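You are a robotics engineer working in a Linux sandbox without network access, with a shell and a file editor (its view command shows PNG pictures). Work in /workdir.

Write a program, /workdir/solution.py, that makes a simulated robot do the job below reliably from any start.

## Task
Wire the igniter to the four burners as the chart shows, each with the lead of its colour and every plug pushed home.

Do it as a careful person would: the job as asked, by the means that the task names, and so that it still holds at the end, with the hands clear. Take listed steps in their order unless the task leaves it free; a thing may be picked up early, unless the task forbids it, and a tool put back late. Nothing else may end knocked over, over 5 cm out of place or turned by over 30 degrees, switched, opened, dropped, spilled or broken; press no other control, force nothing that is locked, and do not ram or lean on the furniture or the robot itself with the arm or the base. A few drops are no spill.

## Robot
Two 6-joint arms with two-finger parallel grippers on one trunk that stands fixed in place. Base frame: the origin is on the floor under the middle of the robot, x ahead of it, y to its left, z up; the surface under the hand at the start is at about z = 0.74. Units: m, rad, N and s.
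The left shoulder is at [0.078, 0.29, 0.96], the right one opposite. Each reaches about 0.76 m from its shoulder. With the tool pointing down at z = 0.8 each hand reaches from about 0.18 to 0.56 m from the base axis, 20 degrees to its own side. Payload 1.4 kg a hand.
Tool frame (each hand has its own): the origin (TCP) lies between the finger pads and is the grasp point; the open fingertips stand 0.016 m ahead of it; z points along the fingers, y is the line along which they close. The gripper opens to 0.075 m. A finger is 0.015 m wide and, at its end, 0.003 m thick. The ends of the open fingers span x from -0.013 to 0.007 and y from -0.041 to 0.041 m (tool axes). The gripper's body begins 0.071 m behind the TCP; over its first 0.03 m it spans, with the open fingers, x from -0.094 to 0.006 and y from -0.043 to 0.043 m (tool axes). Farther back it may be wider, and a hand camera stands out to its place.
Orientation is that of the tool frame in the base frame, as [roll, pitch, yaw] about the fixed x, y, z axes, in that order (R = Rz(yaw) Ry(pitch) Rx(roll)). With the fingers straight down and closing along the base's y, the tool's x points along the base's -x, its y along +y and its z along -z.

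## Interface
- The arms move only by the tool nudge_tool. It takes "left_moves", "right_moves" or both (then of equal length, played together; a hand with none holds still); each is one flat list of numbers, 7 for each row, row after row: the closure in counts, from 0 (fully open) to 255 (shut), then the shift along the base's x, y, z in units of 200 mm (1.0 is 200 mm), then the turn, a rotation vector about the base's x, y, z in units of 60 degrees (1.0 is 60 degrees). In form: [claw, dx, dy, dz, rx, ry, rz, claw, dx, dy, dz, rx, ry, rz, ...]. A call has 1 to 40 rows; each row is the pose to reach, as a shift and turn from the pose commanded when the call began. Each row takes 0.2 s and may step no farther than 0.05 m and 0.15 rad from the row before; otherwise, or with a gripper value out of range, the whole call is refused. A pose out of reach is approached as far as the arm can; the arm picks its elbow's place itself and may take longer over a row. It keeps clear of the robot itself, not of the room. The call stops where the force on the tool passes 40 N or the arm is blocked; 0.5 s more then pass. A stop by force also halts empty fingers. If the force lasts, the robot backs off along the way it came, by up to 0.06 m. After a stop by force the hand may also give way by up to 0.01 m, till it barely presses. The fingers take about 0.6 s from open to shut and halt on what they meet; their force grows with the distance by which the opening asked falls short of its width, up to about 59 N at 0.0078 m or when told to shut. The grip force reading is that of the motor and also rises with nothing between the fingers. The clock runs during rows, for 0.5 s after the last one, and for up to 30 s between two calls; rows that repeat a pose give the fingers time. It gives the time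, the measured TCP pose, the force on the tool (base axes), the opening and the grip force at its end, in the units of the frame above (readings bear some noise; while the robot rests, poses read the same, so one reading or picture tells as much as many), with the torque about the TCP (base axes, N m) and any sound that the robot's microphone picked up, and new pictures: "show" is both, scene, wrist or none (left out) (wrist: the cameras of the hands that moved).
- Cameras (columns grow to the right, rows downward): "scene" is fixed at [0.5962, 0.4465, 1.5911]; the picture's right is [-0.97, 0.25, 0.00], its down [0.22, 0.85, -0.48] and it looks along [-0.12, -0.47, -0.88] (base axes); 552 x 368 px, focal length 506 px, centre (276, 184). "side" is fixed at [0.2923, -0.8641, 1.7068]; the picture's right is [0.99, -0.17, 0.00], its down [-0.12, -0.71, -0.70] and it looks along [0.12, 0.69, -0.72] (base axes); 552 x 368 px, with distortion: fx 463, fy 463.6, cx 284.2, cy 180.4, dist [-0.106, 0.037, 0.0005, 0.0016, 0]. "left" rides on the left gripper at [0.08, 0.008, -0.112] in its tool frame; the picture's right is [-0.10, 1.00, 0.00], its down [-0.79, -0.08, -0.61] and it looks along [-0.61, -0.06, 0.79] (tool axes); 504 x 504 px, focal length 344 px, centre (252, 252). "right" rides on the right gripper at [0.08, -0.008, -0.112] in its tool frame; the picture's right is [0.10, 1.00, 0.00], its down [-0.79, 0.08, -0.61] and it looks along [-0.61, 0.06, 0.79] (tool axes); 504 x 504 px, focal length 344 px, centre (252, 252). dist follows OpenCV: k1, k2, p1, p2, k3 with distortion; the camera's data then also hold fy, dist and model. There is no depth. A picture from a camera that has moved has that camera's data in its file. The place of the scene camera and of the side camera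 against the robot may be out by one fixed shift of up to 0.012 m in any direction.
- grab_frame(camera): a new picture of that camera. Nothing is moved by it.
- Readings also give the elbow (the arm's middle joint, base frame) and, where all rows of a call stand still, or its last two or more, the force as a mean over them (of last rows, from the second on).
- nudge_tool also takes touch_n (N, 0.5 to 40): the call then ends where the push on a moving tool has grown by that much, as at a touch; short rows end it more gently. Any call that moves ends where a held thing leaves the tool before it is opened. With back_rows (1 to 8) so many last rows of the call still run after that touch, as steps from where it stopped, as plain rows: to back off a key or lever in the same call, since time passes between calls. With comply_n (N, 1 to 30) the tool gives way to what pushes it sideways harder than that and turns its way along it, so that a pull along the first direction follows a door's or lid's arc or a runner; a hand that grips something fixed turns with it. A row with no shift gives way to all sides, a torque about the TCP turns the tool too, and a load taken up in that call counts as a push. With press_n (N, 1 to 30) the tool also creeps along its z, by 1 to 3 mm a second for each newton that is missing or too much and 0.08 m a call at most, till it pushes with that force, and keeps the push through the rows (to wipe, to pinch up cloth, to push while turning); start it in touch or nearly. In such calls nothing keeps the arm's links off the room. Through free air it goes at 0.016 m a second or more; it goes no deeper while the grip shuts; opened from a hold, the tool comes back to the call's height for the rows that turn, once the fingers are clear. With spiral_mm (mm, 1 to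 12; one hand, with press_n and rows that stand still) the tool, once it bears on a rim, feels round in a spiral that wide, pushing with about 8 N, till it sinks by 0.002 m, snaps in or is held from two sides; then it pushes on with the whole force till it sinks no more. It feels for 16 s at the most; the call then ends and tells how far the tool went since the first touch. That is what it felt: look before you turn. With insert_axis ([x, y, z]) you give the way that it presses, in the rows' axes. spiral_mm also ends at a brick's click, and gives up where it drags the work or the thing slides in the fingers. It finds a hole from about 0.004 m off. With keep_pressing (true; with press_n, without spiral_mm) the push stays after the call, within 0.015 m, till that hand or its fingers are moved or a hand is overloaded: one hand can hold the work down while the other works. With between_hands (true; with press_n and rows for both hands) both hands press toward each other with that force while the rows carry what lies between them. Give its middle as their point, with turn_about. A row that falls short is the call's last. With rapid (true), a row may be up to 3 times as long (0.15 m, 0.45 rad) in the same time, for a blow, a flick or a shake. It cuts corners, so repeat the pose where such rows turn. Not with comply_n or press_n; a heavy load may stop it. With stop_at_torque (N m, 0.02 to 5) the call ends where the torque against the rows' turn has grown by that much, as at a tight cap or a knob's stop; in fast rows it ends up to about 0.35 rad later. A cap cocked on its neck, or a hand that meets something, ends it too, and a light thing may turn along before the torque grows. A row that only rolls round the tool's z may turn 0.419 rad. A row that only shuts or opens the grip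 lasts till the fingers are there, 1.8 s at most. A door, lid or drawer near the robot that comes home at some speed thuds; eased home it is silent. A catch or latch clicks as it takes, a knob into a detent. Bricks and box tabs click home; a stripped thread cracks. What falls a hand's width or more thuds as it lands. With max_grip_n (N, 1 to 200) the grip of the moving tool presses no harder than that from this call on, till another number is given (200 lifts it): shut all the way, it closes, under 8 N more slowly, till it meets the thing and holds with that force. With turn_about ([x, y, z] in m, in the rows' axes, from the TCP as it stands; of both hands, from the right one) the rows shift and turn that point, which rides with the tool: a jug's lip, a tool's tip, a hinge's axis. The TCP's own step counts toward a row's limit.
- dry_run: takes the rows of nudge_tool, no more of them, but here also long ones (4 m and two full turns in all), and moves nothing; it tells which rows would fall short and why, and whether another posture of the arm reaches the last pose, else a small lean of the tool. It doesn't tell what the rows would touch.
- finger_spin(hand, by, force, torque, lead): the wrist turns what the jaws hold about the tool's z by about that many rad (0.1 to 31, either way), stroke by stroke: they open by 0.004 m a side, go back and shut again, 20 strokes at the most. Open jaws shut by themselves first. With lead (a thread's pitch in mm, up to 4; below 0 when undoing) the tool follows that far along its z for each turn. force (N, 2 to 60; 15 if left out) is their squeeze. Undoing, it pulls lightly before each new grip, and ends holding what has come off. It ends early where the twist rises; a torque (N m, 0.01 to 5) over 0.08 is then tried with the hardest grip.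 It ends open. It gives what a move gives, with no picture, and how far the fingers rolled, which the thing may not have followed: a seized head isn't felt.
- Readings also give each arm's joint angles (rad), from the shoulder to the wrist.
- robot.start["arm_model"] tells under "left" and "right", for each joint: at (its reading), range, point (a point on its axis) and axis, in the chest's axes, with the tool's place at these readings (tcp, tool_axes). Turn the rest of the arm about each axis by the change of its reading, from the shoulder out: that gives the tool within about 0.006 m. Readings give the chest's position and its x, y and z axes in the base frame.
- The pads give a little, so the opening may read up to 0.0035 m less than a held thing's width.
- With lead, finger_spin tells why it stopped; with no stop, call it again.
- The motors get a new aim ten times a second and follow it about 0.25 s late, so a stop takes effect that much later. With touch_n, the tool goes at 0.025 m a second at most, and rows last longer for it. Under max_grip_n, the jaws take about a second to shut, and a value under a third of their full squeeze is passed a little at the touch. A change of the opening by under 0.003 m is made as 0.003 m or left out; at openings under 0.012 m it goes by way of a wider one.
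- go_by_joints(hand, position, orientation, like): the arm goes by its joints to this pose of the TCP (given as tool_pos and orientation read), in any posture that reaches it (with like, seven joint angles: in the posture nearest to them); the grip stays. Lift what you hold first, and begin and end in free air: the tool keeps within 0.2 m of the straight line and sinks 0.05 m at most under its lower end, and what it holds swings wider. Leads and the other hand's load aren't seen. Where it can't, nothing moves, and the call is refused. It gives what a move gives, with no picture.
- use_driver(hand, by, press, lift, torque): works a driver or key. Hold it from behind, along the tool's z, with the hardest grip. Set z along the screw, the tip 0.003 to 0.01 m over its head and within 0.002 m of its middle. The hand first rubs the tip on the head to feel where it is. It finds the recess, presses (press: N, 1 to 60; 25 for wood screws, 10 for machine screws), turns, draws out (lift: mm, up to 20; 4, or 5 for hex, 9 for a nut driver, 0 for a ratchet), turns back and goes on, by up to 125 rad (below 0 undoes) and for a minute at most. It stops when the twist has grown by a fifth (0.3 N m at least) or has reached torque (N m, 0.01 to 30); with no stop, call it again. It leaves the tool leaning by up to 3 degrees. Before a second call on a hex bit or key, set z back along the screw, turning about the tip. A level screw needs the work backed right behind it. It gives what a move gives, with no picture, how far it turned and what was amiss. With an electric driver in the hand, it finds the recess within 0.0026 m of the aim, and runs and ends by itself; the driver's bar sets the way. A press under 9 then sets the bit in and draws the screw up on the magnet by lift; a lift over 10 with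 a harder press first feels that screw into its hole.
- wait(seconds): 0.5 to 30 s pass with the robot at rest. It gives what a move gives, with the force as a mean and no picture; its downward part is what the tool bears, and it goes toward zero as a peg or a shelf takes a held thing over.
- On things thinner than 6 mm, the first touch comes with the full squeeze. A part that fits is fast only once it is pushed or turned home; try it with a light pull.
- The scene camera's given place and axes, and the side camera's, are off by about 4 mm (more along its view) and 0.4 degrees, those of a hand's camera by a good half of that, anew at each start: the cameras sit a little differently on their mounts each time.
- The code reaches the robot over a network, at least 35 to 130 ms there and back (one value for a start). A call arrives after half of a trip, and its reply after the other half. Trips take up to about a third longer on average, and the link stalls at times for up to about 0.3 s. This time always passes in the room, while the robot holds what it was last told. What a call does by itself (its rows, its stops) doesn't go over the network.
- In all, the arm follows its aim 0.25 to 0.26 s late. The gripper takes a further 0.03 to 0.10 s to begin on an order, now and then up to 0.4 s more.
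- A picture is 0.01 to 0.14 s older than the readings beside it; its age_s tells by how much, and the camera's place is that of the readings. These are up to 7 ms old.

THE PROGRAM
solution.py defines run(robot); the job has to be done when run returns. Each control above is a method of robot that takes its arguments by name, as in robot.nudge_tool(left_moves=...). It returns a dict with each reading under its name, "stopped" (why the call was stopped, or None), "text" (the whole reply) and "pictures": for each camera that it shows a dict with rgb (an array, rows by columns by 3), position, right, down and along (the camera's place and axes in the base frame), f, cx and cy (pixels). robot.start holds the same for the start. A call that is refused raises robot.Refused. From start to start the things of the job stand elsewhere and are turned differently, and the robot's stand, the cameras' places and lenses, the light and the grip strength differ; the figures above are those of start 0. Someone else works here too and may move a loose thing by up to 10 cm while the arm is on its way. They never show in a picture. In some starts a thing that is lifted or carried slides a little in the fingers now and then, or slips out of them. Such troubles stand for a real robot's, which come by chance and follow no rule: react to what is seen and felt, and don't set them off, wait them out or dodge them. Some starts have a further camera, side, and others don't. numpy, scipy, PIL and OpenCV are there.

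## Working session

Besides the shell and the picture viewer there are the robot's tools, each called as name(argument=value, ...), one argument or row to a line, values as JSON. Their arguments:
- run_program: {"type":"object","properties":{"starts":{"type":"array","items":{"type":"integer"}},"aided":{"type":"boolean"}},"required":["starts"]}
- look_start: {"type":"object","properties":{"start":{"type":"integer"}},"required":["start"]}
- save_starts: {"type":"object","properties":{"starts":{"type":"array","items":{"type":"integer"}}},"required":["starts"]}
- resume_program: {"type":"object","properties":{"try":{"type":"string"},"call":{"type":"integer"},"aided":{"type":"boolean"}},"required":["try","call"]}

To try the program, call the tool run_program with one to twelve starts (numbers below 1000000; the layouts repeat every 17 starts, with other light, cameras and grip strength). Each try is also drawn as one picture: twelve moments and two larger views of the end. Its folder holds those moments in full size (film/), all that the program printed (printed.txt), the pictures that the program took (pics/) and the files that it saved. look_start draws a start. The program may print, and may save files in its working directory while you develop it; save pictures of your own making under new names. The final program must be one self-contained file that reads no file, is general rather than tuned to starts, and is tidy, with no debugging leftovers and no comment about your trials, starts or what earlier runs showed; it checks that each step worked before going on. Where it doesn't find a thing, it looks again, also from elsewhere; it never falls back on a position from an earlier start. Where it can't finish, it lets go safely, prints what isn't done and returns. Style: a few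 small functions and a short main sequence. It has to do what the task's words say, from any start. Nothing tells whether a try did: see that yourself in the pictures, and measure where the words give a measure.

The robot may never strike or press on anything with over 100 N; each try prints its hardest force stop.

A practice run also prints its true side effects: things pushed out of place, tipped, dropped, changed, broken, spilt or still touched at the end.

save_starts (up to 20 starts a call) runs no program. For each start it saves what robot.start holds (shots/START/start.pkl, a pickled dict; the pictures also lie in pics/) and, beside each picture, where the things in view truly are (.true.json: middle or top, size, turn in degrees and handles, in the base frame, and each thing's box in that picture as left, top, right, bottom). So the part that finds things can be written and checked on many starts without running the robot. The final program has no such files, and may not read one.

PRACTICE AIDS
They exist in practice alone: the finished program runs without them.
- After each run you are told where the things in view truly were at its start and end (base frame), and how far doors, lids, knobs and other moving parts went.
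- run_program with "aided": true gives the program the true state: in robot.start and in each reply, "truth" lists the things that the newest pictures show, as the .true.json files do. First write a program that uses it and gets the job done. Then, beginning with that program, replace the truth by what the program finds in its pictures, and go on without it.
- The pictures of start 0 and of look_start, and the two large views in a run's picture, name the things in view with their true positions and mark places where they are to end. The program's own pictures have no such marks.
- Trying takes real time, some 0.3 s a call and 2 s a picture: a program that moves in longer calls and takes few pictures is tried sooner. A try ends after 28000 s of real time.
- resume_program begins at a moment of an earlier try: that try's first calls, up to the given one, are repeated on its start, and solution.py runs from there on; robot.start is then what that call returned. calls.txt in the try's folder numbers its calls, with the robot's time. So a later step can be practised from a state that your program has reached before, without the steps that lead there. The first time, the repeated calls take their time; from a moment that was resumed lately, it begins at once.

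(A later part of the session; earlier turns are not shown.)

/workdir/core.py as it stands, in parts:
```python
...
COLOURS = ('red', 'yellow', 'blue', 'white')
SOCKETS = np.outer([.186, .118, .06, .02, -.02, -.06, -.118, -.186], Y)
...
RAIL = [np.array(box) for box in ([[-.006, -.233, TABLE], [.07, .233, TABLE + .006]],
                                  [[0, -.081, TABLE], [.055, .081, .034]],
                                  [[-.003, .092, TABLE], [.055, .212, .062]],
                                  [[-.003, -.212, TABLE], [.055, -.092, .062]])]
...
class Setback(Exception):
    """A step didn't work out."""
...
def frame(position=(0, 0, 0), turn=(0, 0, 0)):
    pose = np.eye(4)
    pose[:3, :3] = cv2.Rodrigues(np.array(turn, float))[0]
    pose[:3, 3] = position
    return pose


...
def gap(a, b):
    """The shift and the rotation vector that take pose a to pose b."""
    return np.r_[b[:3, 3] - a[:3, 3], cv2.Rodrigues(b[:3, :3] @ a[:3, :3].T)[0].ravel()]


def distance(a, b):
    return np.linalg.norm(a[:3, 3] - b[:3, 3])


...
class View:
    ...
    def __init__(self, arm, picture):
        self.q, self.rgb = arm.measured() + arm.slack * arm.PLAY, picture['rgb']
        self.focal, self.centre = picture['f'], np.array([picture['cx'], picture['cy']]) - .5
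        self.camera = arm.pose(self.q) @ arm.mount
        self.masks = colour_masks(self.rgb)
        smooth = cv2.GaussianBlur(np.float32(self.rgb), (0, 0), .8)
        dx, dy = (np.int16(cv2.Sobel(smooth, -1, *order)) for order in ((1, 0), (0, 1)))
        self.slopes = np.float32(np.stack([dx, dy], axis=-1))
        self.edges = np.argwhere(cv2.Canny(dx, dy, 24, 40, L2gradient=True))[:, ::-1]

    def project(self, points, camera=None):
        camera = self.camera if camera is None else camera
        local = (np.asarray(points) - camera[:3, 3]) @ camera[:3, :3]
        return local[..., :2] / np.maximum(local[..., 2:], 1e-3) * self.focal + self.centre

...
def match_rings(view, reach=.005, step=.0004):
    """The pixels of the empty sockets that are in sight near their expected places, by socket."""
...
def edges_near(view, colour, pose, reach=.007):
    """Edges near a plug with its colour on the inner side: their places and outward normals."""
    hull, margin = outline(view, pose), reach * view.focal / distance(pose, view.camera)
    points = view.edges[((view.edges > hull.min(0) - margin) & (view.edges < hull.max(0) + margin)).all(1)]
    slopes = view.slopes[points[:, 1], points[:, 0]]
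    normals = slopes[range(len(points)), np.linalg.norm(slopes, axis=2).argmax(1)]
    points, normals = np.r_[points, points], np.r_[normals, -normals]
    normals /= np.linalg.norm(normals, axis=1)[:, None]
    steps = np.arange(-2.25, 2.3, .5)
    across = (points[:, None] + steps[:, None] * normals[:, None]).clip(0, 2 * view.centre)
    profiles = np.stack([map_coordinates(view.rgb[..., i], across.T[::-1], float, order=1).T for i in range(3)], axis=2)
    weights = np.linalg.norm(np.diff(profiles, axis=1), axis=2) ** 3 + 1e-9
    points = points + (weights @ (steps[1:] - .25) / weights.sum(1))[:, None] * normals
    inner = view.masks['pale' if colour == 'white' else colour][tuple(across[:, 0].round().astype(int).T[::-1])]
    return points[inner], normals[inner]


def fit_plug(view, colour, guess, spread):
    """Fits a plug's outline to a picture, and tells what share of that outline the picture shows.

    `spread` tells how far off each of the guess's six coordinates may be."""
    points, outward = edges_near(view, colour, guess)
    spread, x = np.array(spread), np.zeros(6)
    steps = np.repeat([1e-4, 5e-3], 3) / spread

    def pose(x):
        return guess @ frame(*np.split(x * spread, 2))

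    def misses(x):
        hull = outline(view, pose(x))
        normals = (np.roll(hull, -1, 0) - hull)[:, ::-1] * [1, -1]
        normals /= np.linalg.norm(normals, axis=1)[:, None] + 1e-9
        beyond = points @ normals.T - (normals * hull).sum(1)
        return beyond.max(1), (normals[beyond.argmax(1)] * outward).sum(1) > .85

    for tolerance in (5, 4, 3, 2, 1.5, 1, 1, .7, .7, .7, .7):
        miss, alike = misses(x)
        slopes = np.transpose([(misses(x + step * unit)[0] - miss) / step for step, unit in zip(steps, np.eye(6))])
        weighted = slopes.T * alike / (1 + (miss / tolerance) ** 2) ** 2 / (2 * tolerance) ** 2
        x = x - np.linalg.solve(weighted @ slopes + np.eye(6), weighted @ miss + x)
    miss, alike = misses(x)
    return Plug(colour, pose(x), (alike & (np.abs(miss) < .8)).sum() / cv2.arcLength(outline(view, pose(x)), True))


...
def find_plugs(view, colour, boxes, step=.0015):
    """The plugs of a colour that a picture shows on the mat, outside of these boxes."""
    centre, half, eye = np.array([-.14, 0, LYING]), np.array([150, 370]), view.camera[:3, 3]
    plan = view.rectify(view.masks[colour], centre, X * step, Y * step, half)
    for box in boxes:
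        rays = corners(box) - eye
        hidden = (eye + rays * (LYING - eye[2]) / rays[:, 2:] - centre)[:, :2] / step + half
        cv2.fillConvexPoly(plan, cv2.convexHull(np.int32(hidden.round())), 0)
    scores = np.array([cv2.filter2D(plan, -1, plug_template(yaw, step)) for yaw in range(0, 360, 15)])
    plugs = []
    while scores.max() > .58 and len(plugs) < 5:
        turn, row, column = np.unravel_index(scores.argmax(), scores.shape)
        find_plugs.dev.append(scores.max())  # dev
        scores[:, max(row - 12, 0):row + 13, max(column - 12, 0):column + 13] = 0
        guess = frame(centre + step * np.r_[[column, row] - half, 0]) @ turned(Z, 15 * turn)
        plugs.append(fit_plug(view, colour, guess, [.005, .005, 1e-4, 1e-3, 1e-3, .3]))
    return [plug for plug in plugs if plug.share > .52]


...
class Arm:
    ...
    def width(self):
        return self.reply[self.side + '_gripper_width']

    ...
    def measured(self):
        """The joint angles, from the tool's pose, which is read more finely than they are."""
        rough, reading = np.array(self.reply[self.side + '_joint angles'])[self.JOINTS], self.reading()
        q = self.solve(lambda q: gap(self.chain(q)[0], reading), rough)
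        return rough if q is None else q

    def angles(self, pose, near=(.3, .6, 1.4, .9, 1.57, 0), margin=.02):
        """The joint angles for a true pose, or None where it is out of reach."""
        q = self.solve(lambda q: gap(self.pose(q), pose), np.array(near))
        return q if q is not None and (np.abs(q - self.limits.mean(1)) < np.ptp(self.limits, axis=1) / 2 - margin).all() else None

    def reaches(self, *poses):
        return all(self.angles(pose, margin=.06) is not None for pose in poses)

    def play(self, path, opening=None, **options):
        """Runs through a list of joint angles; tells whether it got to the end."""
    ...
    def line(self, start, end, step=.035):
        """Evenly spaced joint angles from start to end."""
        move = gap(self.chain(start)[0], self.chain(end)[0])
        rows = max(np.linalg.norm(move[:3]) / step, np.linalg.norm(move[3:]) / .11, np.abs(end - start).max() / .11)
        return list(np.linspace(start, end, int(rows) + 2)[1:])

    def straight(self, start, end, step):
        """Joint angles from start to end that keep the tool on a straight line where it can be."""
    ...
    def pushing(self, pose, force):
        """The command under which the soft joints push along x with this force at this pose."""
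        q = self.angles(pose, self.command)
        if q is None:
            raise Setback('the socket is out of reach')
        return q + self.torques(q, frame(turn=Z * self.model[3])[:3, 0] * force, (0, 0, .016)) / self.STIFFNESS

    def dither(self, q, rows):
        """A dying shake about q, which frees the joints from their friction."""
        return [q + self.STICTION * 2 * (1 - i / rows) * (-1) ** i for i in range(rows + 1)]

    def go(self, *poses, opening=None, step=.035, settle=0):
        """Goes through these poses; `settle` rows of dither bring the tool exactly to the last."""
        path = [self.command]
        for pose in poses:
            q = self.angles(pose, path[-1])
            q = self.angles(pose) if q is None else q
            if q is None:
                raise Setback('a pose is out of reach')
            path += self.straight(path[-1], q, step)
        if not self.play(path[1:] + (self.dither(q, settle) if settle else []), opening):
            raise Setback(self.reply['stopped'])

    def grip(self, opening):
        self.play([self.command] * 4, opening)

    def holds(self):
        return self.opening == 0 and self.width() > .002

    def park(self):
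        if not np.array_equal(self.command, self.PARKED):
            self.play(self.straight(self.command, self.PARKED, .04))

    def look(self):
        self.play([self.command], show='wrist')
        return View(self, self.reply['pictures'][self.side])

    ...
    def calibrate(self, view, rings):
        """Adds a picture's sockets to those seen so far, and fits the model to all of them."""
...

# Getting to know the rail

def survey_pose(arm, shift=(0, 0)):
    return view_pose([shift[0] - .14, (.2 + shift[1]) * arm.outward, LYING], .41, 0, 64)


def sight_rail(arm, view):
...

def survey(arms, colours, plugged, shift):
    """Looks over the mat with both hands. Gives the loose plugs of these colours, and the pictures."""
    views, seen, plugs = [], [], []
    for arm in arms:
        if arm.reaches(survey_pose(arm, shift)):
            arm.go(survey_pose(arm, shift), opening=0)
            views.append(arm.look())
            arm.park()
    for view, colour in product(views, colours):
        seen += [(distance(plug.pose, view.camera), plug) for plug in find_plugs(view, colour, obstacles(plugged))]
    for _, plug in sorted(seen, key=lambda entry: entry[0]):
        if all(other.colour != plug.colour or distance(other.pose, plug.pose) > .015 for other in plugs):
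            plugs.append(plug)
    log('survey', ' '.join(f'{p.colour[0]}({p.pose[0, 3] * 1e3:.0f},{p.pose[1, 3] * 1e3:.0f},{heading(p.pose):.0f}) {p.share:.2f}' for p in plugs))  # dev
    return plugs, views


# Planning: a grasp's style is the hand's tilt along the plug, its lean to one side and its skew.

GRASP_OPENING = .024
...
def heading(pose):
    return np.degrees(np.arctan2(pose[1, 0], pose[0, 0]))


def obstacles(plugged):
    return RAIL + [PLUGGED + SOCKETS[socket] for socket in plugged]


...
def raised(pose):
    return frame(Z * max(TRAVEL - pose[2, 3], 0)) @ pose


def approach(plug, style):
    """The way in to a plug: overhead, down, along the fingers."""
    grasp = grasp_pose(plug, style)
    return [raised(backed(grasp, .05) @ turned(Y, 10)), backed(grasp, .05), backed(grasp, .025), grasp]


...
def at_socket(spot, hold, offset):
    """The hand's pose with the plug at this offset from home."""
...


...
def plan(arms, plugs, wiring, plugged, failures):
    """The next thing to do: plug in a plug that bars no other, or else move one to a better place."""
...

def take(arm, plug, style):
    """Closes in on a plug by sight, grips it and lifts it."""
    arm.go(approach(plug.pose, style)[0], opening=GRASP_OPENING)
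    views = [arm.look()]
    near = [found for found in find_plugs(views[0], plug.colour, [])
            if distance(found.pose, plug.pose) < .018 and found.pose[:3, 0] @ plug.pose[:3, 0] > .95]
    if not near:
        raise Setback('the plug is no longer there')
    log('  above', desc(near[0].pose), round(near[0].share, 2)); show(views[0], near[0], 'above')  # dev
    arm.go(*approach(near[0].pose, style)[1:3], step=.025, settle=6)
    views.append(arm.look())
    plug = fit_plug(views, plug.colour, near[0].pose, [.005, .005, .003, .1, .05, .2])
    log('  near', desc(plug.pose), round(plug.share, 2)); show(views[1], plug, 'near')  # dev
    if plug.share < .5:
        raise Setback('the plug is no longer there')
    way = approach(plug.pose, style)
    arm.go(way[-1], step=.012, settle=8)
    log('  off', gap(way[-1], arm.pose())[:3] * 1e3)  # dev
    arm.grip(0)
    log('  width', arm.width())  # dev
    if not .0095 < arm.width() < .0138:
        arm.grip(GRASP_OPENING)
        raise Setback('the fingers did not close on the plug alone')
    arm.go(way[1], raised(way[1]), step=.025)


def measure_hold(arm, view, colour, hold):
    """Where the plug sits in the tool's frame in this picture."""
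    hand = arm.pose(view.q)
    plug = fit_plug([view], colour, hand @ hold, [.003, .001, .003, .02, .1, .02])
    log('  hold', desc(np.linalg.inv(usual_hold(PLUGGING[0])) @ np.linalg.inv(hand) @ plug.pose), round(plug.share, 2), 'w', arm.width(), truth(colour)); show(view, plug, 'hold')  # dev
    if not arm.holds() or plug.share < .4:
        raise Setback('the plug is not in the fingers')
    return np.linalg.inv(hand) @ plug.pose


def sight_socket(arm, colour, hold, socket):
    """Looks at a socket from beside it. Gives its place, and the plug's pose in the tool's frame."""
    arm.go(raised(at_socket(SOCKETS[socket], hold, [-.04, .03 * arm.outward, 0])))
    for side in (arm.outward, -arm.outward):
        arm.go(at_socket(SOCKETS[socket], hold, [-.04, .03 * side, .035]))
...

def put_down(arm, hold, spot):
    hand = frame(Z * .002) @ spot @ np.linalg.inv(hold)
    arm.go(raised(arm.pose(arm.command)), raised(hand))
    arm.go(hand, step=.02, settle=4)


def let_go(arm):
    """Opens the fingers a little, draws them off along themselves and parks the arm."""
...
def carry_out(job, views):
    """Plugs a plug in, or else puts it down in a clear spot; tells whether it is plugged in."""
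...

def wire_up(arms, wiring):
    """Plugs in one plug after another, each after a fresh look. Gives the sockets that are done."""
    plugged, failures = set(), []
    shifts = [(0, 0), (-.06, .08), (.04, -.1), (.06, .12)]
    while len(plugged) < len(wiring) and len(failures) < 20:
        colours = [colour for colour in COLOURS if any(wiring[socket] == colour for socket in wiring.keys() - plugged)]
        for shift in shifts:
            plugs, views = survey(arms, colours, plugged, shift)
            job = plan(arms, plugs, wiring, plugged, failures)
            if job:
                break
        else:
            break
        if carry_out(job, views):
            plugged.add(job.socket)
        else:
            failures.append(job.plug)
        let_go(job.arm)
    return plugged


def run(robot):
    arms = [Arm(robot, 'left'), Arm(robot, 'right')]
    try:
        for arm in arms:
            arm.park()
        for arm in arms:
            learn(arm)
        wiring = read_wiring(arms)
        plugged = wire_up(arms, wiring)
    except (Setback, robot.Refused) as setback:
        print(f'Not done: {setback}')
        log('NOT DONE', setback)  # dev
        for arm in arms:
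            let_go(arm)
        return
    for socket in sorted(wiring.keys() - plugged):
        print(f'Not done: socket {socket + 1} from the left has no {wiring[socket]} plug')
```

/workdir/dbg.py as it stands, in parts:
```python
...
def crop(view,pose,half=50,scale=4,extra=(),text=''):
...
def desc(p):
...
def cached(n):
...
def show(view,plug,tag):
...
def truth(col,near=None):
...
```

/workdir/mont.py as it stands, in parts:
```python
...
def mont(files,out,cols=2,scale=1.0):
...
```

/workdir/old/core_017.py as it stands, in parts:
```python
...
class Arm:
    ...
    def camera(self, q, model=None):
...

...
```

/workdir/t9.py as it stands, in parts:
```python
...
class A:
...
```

View /workdir/runs/019_start9/film.png

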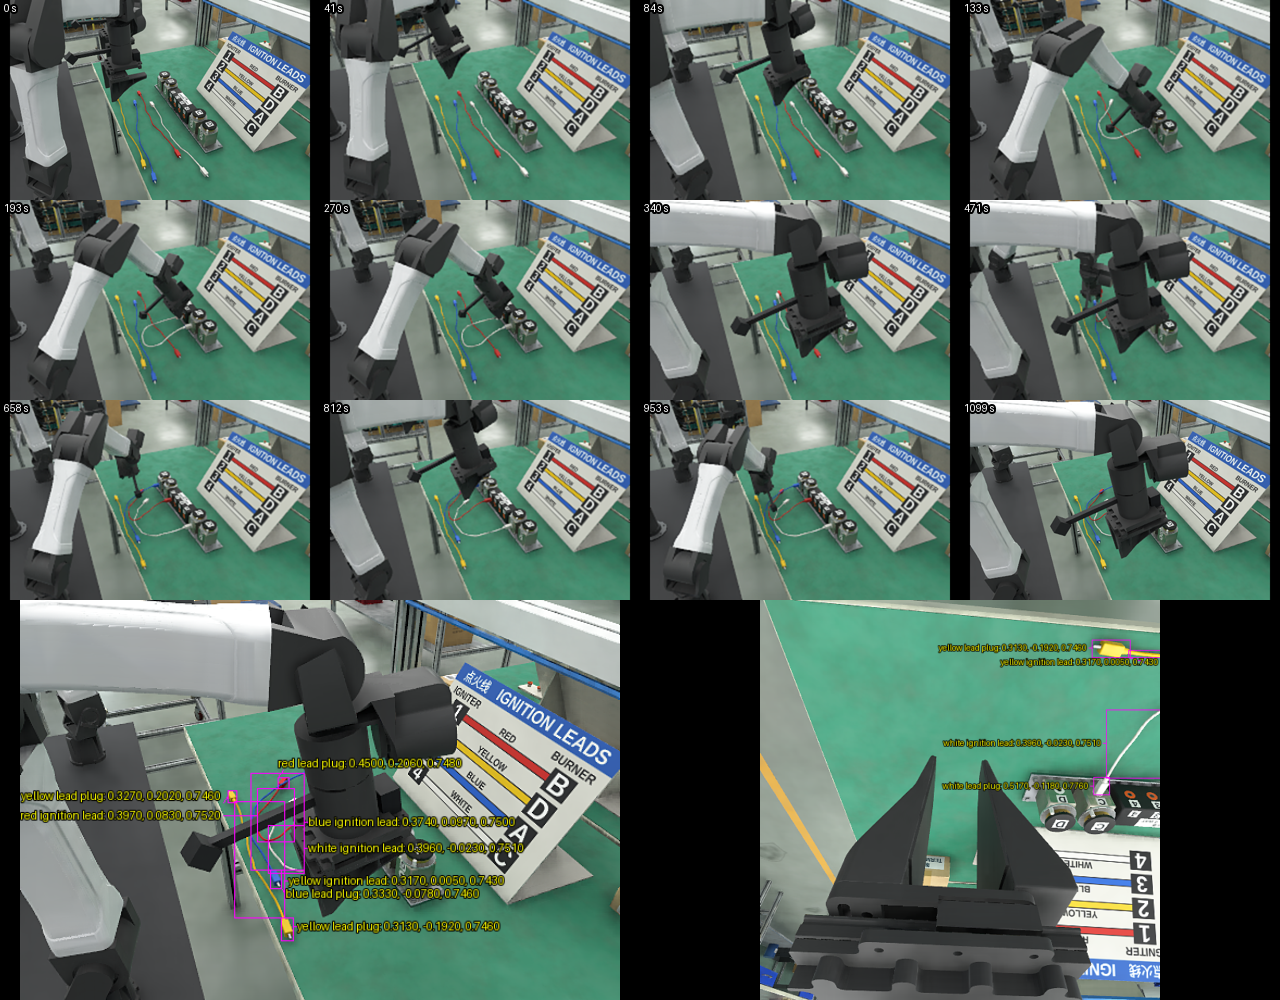

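View /workdir/runs/019_start9/dbg.png

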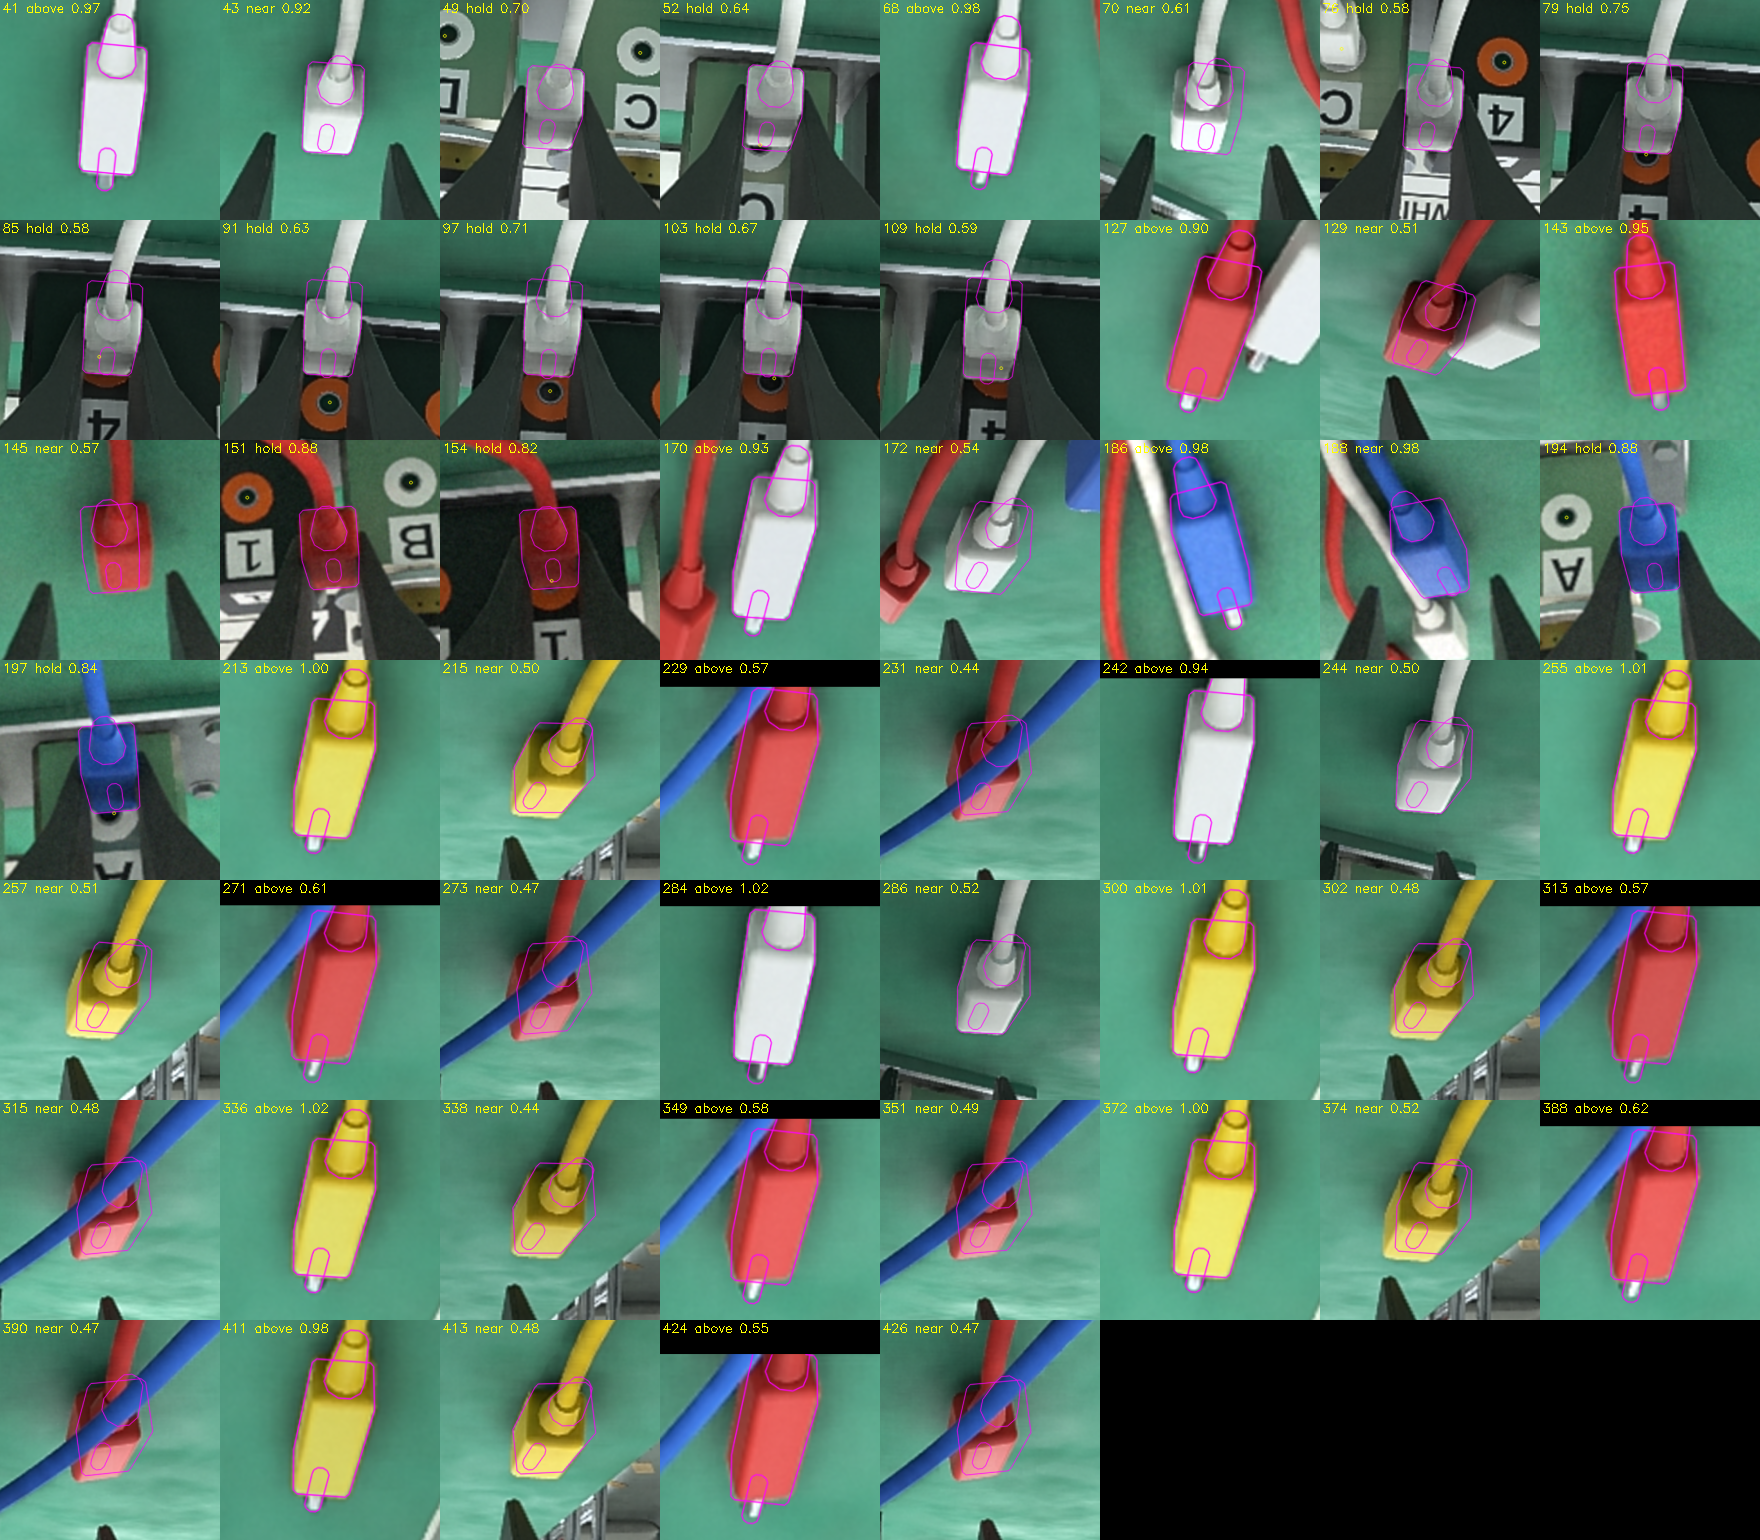

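```bash
cd /workdir && tail -1 runs/019_start9/log.txt && python - <<'E'
import re
s=open('part1.py').read()
old="""    inner = view.masks['pale' if colour == 'white' else colour][tuple(across[:, 0].round().astype(int).T[::-1])]
    return points[inner], normals[inner]
"""
new="""    mask = view.masks['pale' if colour == 'white' else colour]
    inner = np.all([map_coordinates(mask, (points - depth * normals).T[::-1], order=0) for depth in (2.2, 4.5)], axis=0)
    return points[inner], normals[inner]
"""
assert old in s; open('part1.py','w').write(s.replace(old,new))

s=open('part2.py').read()
old=s[s.index('    def go(self'):s.index('    def grip(self')]
new='''    def go(self, *poses, opening=None, step=.035, shake=0):
        """Goes through these poses; `shake` rows of dither bring the tool closer to the last."""
        path = [self.command]
        for pose in poses:
            q = self.angles(pose, path[-1])
            q = self.angles(pose) if q is None else q
            if q is None:
                raise Setback('a pose is out of reach')
            path += self.straight(path[-1], q, step)
        if not self.play(path[1:] + (self.dither(q, shake) if shake else []), opening):
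            raise Setback(self.reply['stopped'])

    def settle(self, *poses, within, **options):
        """Goes through these poses in free air, and makes up for what it falls short of the last."""
        self.go(*poses, shake=8, **options)
        for _ in range(2):
            if np.linalg.norm(gap(poses[-1], self.pose()) * np.repeat([1, .1], 3)) > within:
                log('  resync', (gap(poses[-1], self.pose()) * 1e3).round(1))  # dev
                self.command = self.measured()
                self.go(poses[-1], shake=8)

'''
open('part2.py','w').write(s.replace(old,new))

s=open('part3.py').read()
old=s[s.index('def survey(arms'):s.index('# Planning')]
new='''def survey(arms, shift):
    """Looks over the mat with both hands."""
    views = []
    for arm in arms:
        if arm.reaches(survey_pose(arm, shift)):
            arm.go(survey_pose(arm, shift), opening=0)
            views.append(arm.look())
            arm.park()
    return views


def loose_plugs(views, colours, plugged):
    """The loose plugs of these colours, each as the nearest picture shows it."""
    seen, plugs = [], []
    for view, colour in product(views, colours):
        seen += [(distance(plug.pose, view.camera), plug) for plug in find_plugs(view, colour, obstacles(plugged))]
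    for _, plug in sorted(seen, key=lambda entry: entry[0]):
        if all(other.colour != plug.colour or distance(other.pose, plug.pose) > .015 for other in plugs):
            plugs.append(plug)
    log('survey', REC.n, ' '.join(f'{p.colour[0]}({p.pose[0, 3] * 1e3:.0f},{p.pose[1, 3] * 1e3:.0f},{heading(p.pose):.0f}) {p.share:.2f}' for p in plugs))  # dev
    return plugs


'''
s=s.replace(old,new)
old=s[s.index('def take(arm'):s.index('def put_down(')]
new='''def take(arm, plug, style):
    """Closes in on a plug by sight, grips it and lifts it."""
    arm.settle(approach(plug.pose, style)[0], within=.004, opening=GRASP_OPENING)
    view = arm.look()
    near = [found for found in find_plugs(view, plug.colour, [])
            if distance(found.pose, plug.pose) < .018 and found.pose[:3, 0] @ plug.pose[:3, 0] > .95]
    if not near:
        show(view, plug, 'LOST')  # dev
        raise Setback('the plug is no longer there')
    log('  above', desc(near[0].pose), round(near[0].share, 2)); show(view, near[0], 'above')  # dev
    arm.go(*approach(near[0].pose, style)[1:3], step=.025, shake=6)
    view = arm.look()
    plug = fit_plug(view, plug.colour, near[0].pose, [.003, .003, .002, .1, .04, .1])
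    log('  near', desc(plug.pose), round(plug.share, 2)); show(view, plug, 'near')  # dev
    if plug.share < .35:
        raise Setback('the plug is no longer there')
    way = approach(plug.pose, style)
    arm.go(way[-1], step=.012, shake=8)
    log('  off', (gap(way[-1], arm.pose()) * 1e3).round(1))  # dev
    arm.grip(0)
    log('  width', arm.width())  # dev
    if not .0095 < arm.width() < .0138:
        show(arm.look(), plug, 'WIDTH')  # dev
        arm.grip(GRASP_OPENING)
        raise Setback('the fingers did not close on the plug alone')
    arm.go(way[1], raised(way[1]), step=.025)


def measure_hold(arm, view, colour, usual):
    """Where the plug sits in the tool's frame in this picture."""
    hand = arm.pose(view.q)
    plug = fit_plug(view, colour, hand @ usual, [.003, .001, .003, .02, .05, .02])
    log('  hold', REC.n, desc(np.linalg.inv(hand @ usual) @ plug.pose), round(plug.share, 2), 'w', arm.width(), truth(colour)); show(view, plug, 'hold')  # dev
    if not arm.holds() or plug.share < .35:
        raise Setback('the plug is not in the fingers')
    return np.linalg.inv(hand) @ plug.pose


def sight_socket(arm, colour, usual, socket):
    """Looks at a socket from beside it. Gives its place, and the plug's pose in the tool's frame."""
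    for side in (arm.outward, -arm.outward):
        arm.go(at_socket(SOCKETS[socket], usual, [-.04, .03 * side, .035]))
        view = arm.look()
        rings = match_rings(view)
        arm.calibrate(view, rings)
        hold = measure_hold(arm, view, colour, usual)
        if socket in rings:
            ray = view.camera[:3, :3] @ np.r_[(rings[socket] - view.centre) / view.focal, 1]
            return view.camera[:3, 3] - ray * view.camera[0, 3] / ray[0], hold
    raise Setback('the socket is not in sight')


def push_home(arm, spot, hold):
    """Enters the pin lightly, pushes, and tries the plug with a light pull; tells whether it is fast."""
    def depth():
        return (arm.pose() @ hold)[0, 3] + .013

    light = arm.pushing(at_socket(spot, hold, X * -.004), 4)
    arm.play(arm.line(arm.command, light, .004) + arm.dither(light, 4))
    log('  light', round(depth() * 1e3, 1), desc(frame(-spot) @ arm.pose() @ hold), arm.reply[arm.side + '_wrist_force'])  # dev
    snapped = False
    for force in (20, 24, 28):
        hard, rest, pull = (arm.pushing(at_socket(spot, hold, 0), push) for push in (force, 0, -4))
        arm.play(arm.line(arm.command, hard, .015) + arm.line(hard, rest, .02))
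        snapped = snapped or 'snap' in (arm.reply.get('heard') or '')
        log('  hard', force, round(depth() * 1e3, 1), arm.reply.get('heard'), arm.reply[arm.side + '_wrist_force'])  # dev
        arm.play(arm.line(arm.command, pull, .015) + arm.dither(pull, 4))
        log('  pull', round(depth() * 1e3, 1), arm.reply.get('heard'), arm.reply[arm.side + '_wrist_force'])  # dev
        if arm.holds() and depth() > (-.007 if snapped else -.002):
            arm.play(arm.line(arm.command, arm.pushing(at_socket(spot, hold, 0), 2)))
            return True
        if depth() < -.012:
            break
    return False


def plug_in(arm, colour, usual, socket):
    arm.go(raised(at_socket(SOCKETS[socket], usual, [-.04, .03 * arm.outward, 0])))
    for aside in (0, Z, -Z):
        spot, hold = sight_socket(arm, colour, usual, socket)
        log('  spot', ((spot - SOCKETS[socket]) * 1e3).round(1))  # dev
        spot = spot + aside * .002
        arm.settle(at_socket(spot, hold, [-.025, 0, .015]), at_socket(spot, hold, X * -.02), within=.002)
        hold = measure_hold(arm, arm.look(), colour, usual)
        arm.settle(at_socket(spot, hold, X * -.015), within=.002)
        log('  aimed', desc(frame(-spot) @ arm.pose() @ hold))  # dev
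        if push_home(arm, spot, hold):
            return
        arm.go(at_socket(spot, hold, X * -.045), step=.015)
    raise Setback('the plug does not go home')


'''
s=s.replace(old,new)
s=s.replace("arm.go(hand, step=.02, settle=4)","arm.go(hand, step=.02, shake=4)")
old=s[s.index('def wire_up('):s.index('def run(robot')]
new='''def wire_up(arms, wiring):
    """Plugs in one plug after another, each after a fresh look. Gives the sockets that are done."""
    plugged, failures, idle = set(), [], 0
    while len(failures) < 7 and idle < len(OUTLOOKS):
        views = survey(arms, OUTLOOKS[idle])
        if plugged & {socket for view in views for socket in match_rings(view)}: log('REVOKED', plugged, [list(match_rings(view)) for view in views])  # dev
        plugged -= {socket for view in views for socket in match_rings(view)}
        colours = [colour for colour in COLOURS if any(wiring[socket] == colour for socket in wiring.keys() - plugged)]
        if not colours:
            break
        job = plan(arms, loose_plugs(views, colours, plugged), wiring, plugged, failures)
        idle = 0 if job else idle + 1
        if job:
            if carry_out(job, views):
                plugged.add(job.socket)
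            else:
                failures.append(job.plug)
            let_go(job.arm)
    return plugged


'''
s=s.replace(old,new)
s=s.replace('''# Getting to know the rail

''','''# Getting to know the rail

OUTLOOKS = [(0, 0), (-.06, .08), (.04, -.1), (.06, .12)]


''')
open('part3.py','w').write(s)
E
cat part1.py part2.py part3.py > core.py && python t2.py 2>&1 | tail -8
```

```text
END calls 429 t 1099.4 real 1720 cpu 180
0 7 8 3.9 | 1 7 7 3.7 | 2 8 8 3.8 | 3 8 8 4.0 | 4 8 8 4.0 | 5 8 8 3.6 | 6 8 8 3.5 | 7 8 8 3.8 | 8 8 8 3.5 | 9 7 8 3.6 | 10 7 8 3.6 | 11 6 8 3.6 | 12 8 8 3.9 | 13 8 8 3.3 | 14 8 8 4.2 | 15 7 8 3.3 | 16 8 8 3.4 | 
[[  0.7378   0.5566   0.4358   0.0006  -0.1247  -9.9193 -12.6348]
 [  0.7713   0.7018   1.1837   0.0505  -0.0953  -7.5559  -9.6375]
 [  0.8487   0.818    3.3347   0.4686   0.1867  -0.118   -0.8999]
 [  0.9045   0.9174  10.7132   2.2422   0.2952   3.2602   1.8055]
 [  0.9167   1.0016 391.5398 179.9692   0.3338  61.2581 386.718 ]]
```

View /workdir/v/a.png

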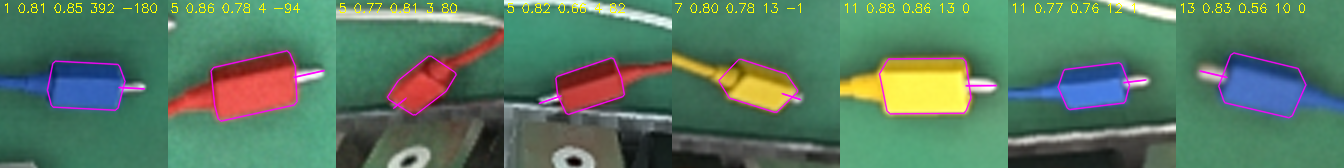

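```bash
cd /workdir && cat > t10.py <<'E'
from dbg import *
import core
from core import *
ims=[]
orig=core.fit_plug; got=[]
def f(*a):
    p=orig(*a); got.append((a[0],p,a[2])); return p
core.fit_plug=f
for n in range(17):
    for a in cached(n):
        for c in COLOURS: find_plugs(a.all[-1],c,RAIL)
    for v,p,g in got:
        if p.share<.62: ims.append(crop(v,p.pose,28,3,text=f'{n} {p.share:.2f}'));ims.append(crop(v,g,28,3,text='guess'))
    got.clear()
mont(ims[:48],'v/a.png',8)
E
python t10.py
```

```text
(no output)
```

View /workdir/v/a.png

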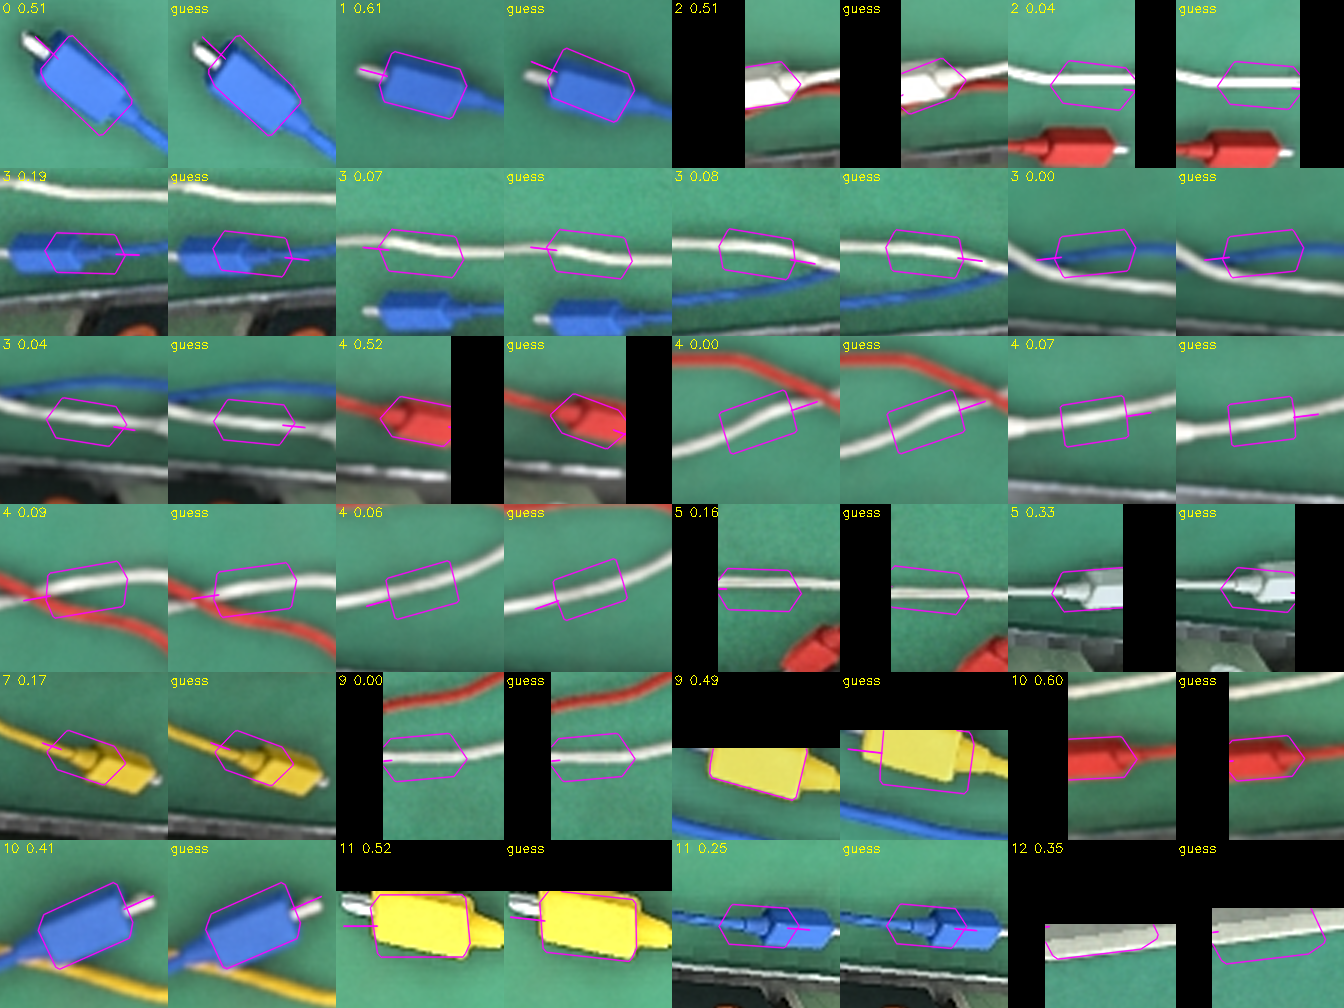

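```bash
cd /workdir && python - <<'E'
s=open('part1.py').read()
old=s[s.index("    mask = view.masks['pale' if"):s.index("def fit_plug(")]
new="""    mask = view.masks['pale' if colour == 'white' else colour]
    deep, inner, outer = (map_coordinates(mask, (points + step * normals).T[::-1], order=0) for step in (-4.5, -2.2, 2.2))
    return points[deep & inner & ~outer], normals[deep & inner & ~outer]


"""
s=s.replace(old,new).replace("plug.share > .52","plug.share > .38")
open('part1.py','w').write(s)
E
cat part1.py part2.py part3.py > core.py && python t2.py 2>&1 | tail -8; cp v/a.png v/b.png; python t9.py
```

```text
0 8 8 3.4 | 1 7 7 3.6 | 2 8 8 3.5 | 3 8 8 3.8 | 4 8 8 3.8 | 5 8 8 3.6 | 6 8 8 3.3 | 7 8 8 3.4 | 8 8 8 3.1 | 9 8 8 3.2 | 10 8 8 3.4 | 11 7 8 3.5 | 12 8 8 3.6 | 13 8 8 3.4 | 14 8 8 3.6 | 15 8 8 3.4 | 16 8 8 3.2 | 
[[  0.7378   0.3833   0.352    0.0103  -0.1397  -9.9206 -12.7524]
 [  0.7721   0.506    1.2266   0.0493  -0.1113  -7.6166  -9.7429]
 [  0.8491   0.7966   3.3423   0.4564   0.1835  -0.0384  -0.8738]
 [  0.9052   0.8799  10.7168   2.23     0.294    3.236    1.7463]
 [  0.9266   0.9643 391.4511 179.9208   0.3338  61.2411 386.6309]]
```

View /workdir/v/b.png

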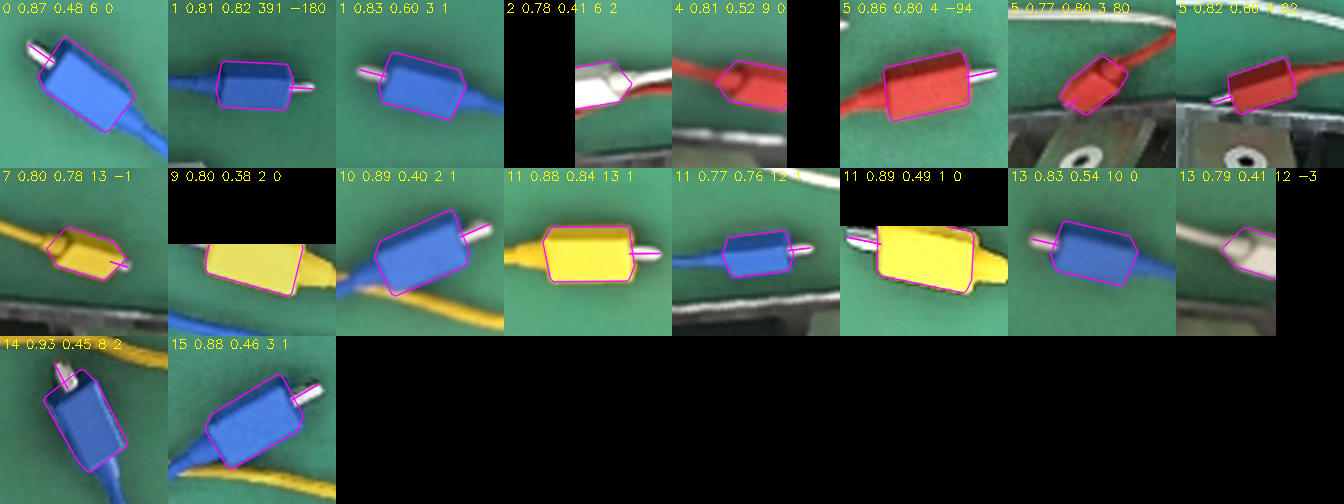

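View /workdir/v/a.png

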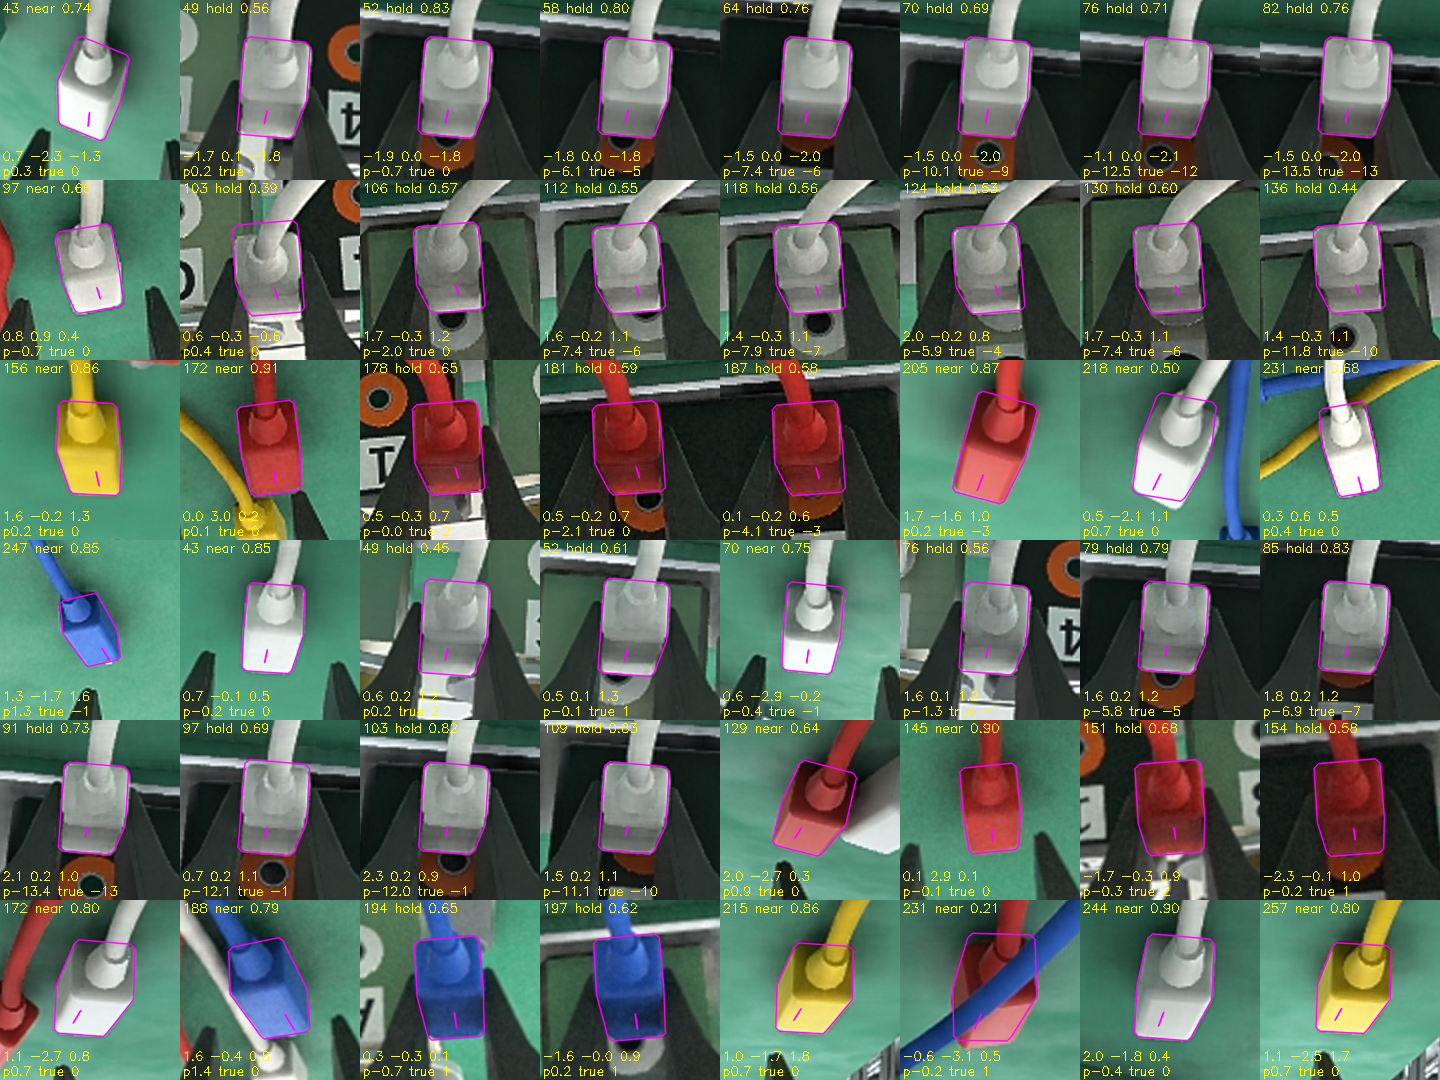

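```bash
cd /workdir && python - <<'E'
s=open('part1.py').read()
old=s[s.index("        self.slopes = np.float32"):s.index("    def project(")]
new="""        edges = cv2.Canny(dx, dy, 24, 40, L2gradient=True) > 0
        slopes = np.float32(np.stack([dx[edges], dy[edges]], axis=-1))
        steepest = slopes[range(len(slopes)), np.linalg.norm(slopes, axis=2).argmax(1)]
        self.edges, self.normals = np.argwhere(edges)[:, ::-1], steepest / np.linalg.norm(steepest, axis=1)[:, None]

"""
s=s.replace(old,new)
old=s[s.index("    points = view.edges[("):s.index("    steps = np.arange(-2.25")]
new="""    near = ((view.edges > hull.min(0) - margin) & (view.edges < hull.max(0) + margin)).all(1)
    points, normals = np.tile(view.edges[near], (2, 1)), np.r_[view.normals[near], -view.normals[near]]
"""
s=s.replace(old,new).replace("plug.share > .38","plug.share > .32")
open('part1.py','w').write(s)
E
cat part1.py part2.py part3.py > core.py && python t2.py 2>&1 | tail -6; cp core.py old/core_020.py; cat solution.py; free -m
```

```text
0 8 8 5.6 | 1 7 7 5.1 | 2 8 8 4.9 | 3 8 8 5.2 | 4 8 8 5.2 | 5 8 8 5.3 | 6 8 8 4.6 | 7 8 8 4.7 | 8 8 8 4.4 | 9 8 8 4.5 | 10 8 8 4.4 | 11 7 8 4.8 | 12 8 8 4.3 | 13 8 8 4.3 | 14 8 8 4.2 | 15 8 8 4.1 | 16 8 8 4.1 | 
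[[   0.6191    0.3317    0.352     0.0103   -0.1397 -172.2038 -133.5655]
 [   0.7683    0.4743    1.2301    0.0497   -0.1119   -7.7001   -9.8129]
 [   0.8482    0.7966    3.3715    0.4594    0.1806   -0.1888   -0.8738]
 [   0.9051    0.8797   11.1497    2.4205    0.2937    3.2309    1.8469]
 [   0.9266    0.9643  391.4511  179.9208    0.3338   61.2411  386.6309]]
import sys; sys.path.insert(0, '/workdir')
import harness, core, dbg
def run(robot): harness.run(robot, core.run)
               total        used        free      shared  buff/cache   available
Mem:            3984         322        3308          13         574        3661
Swap:              0           0           0
```

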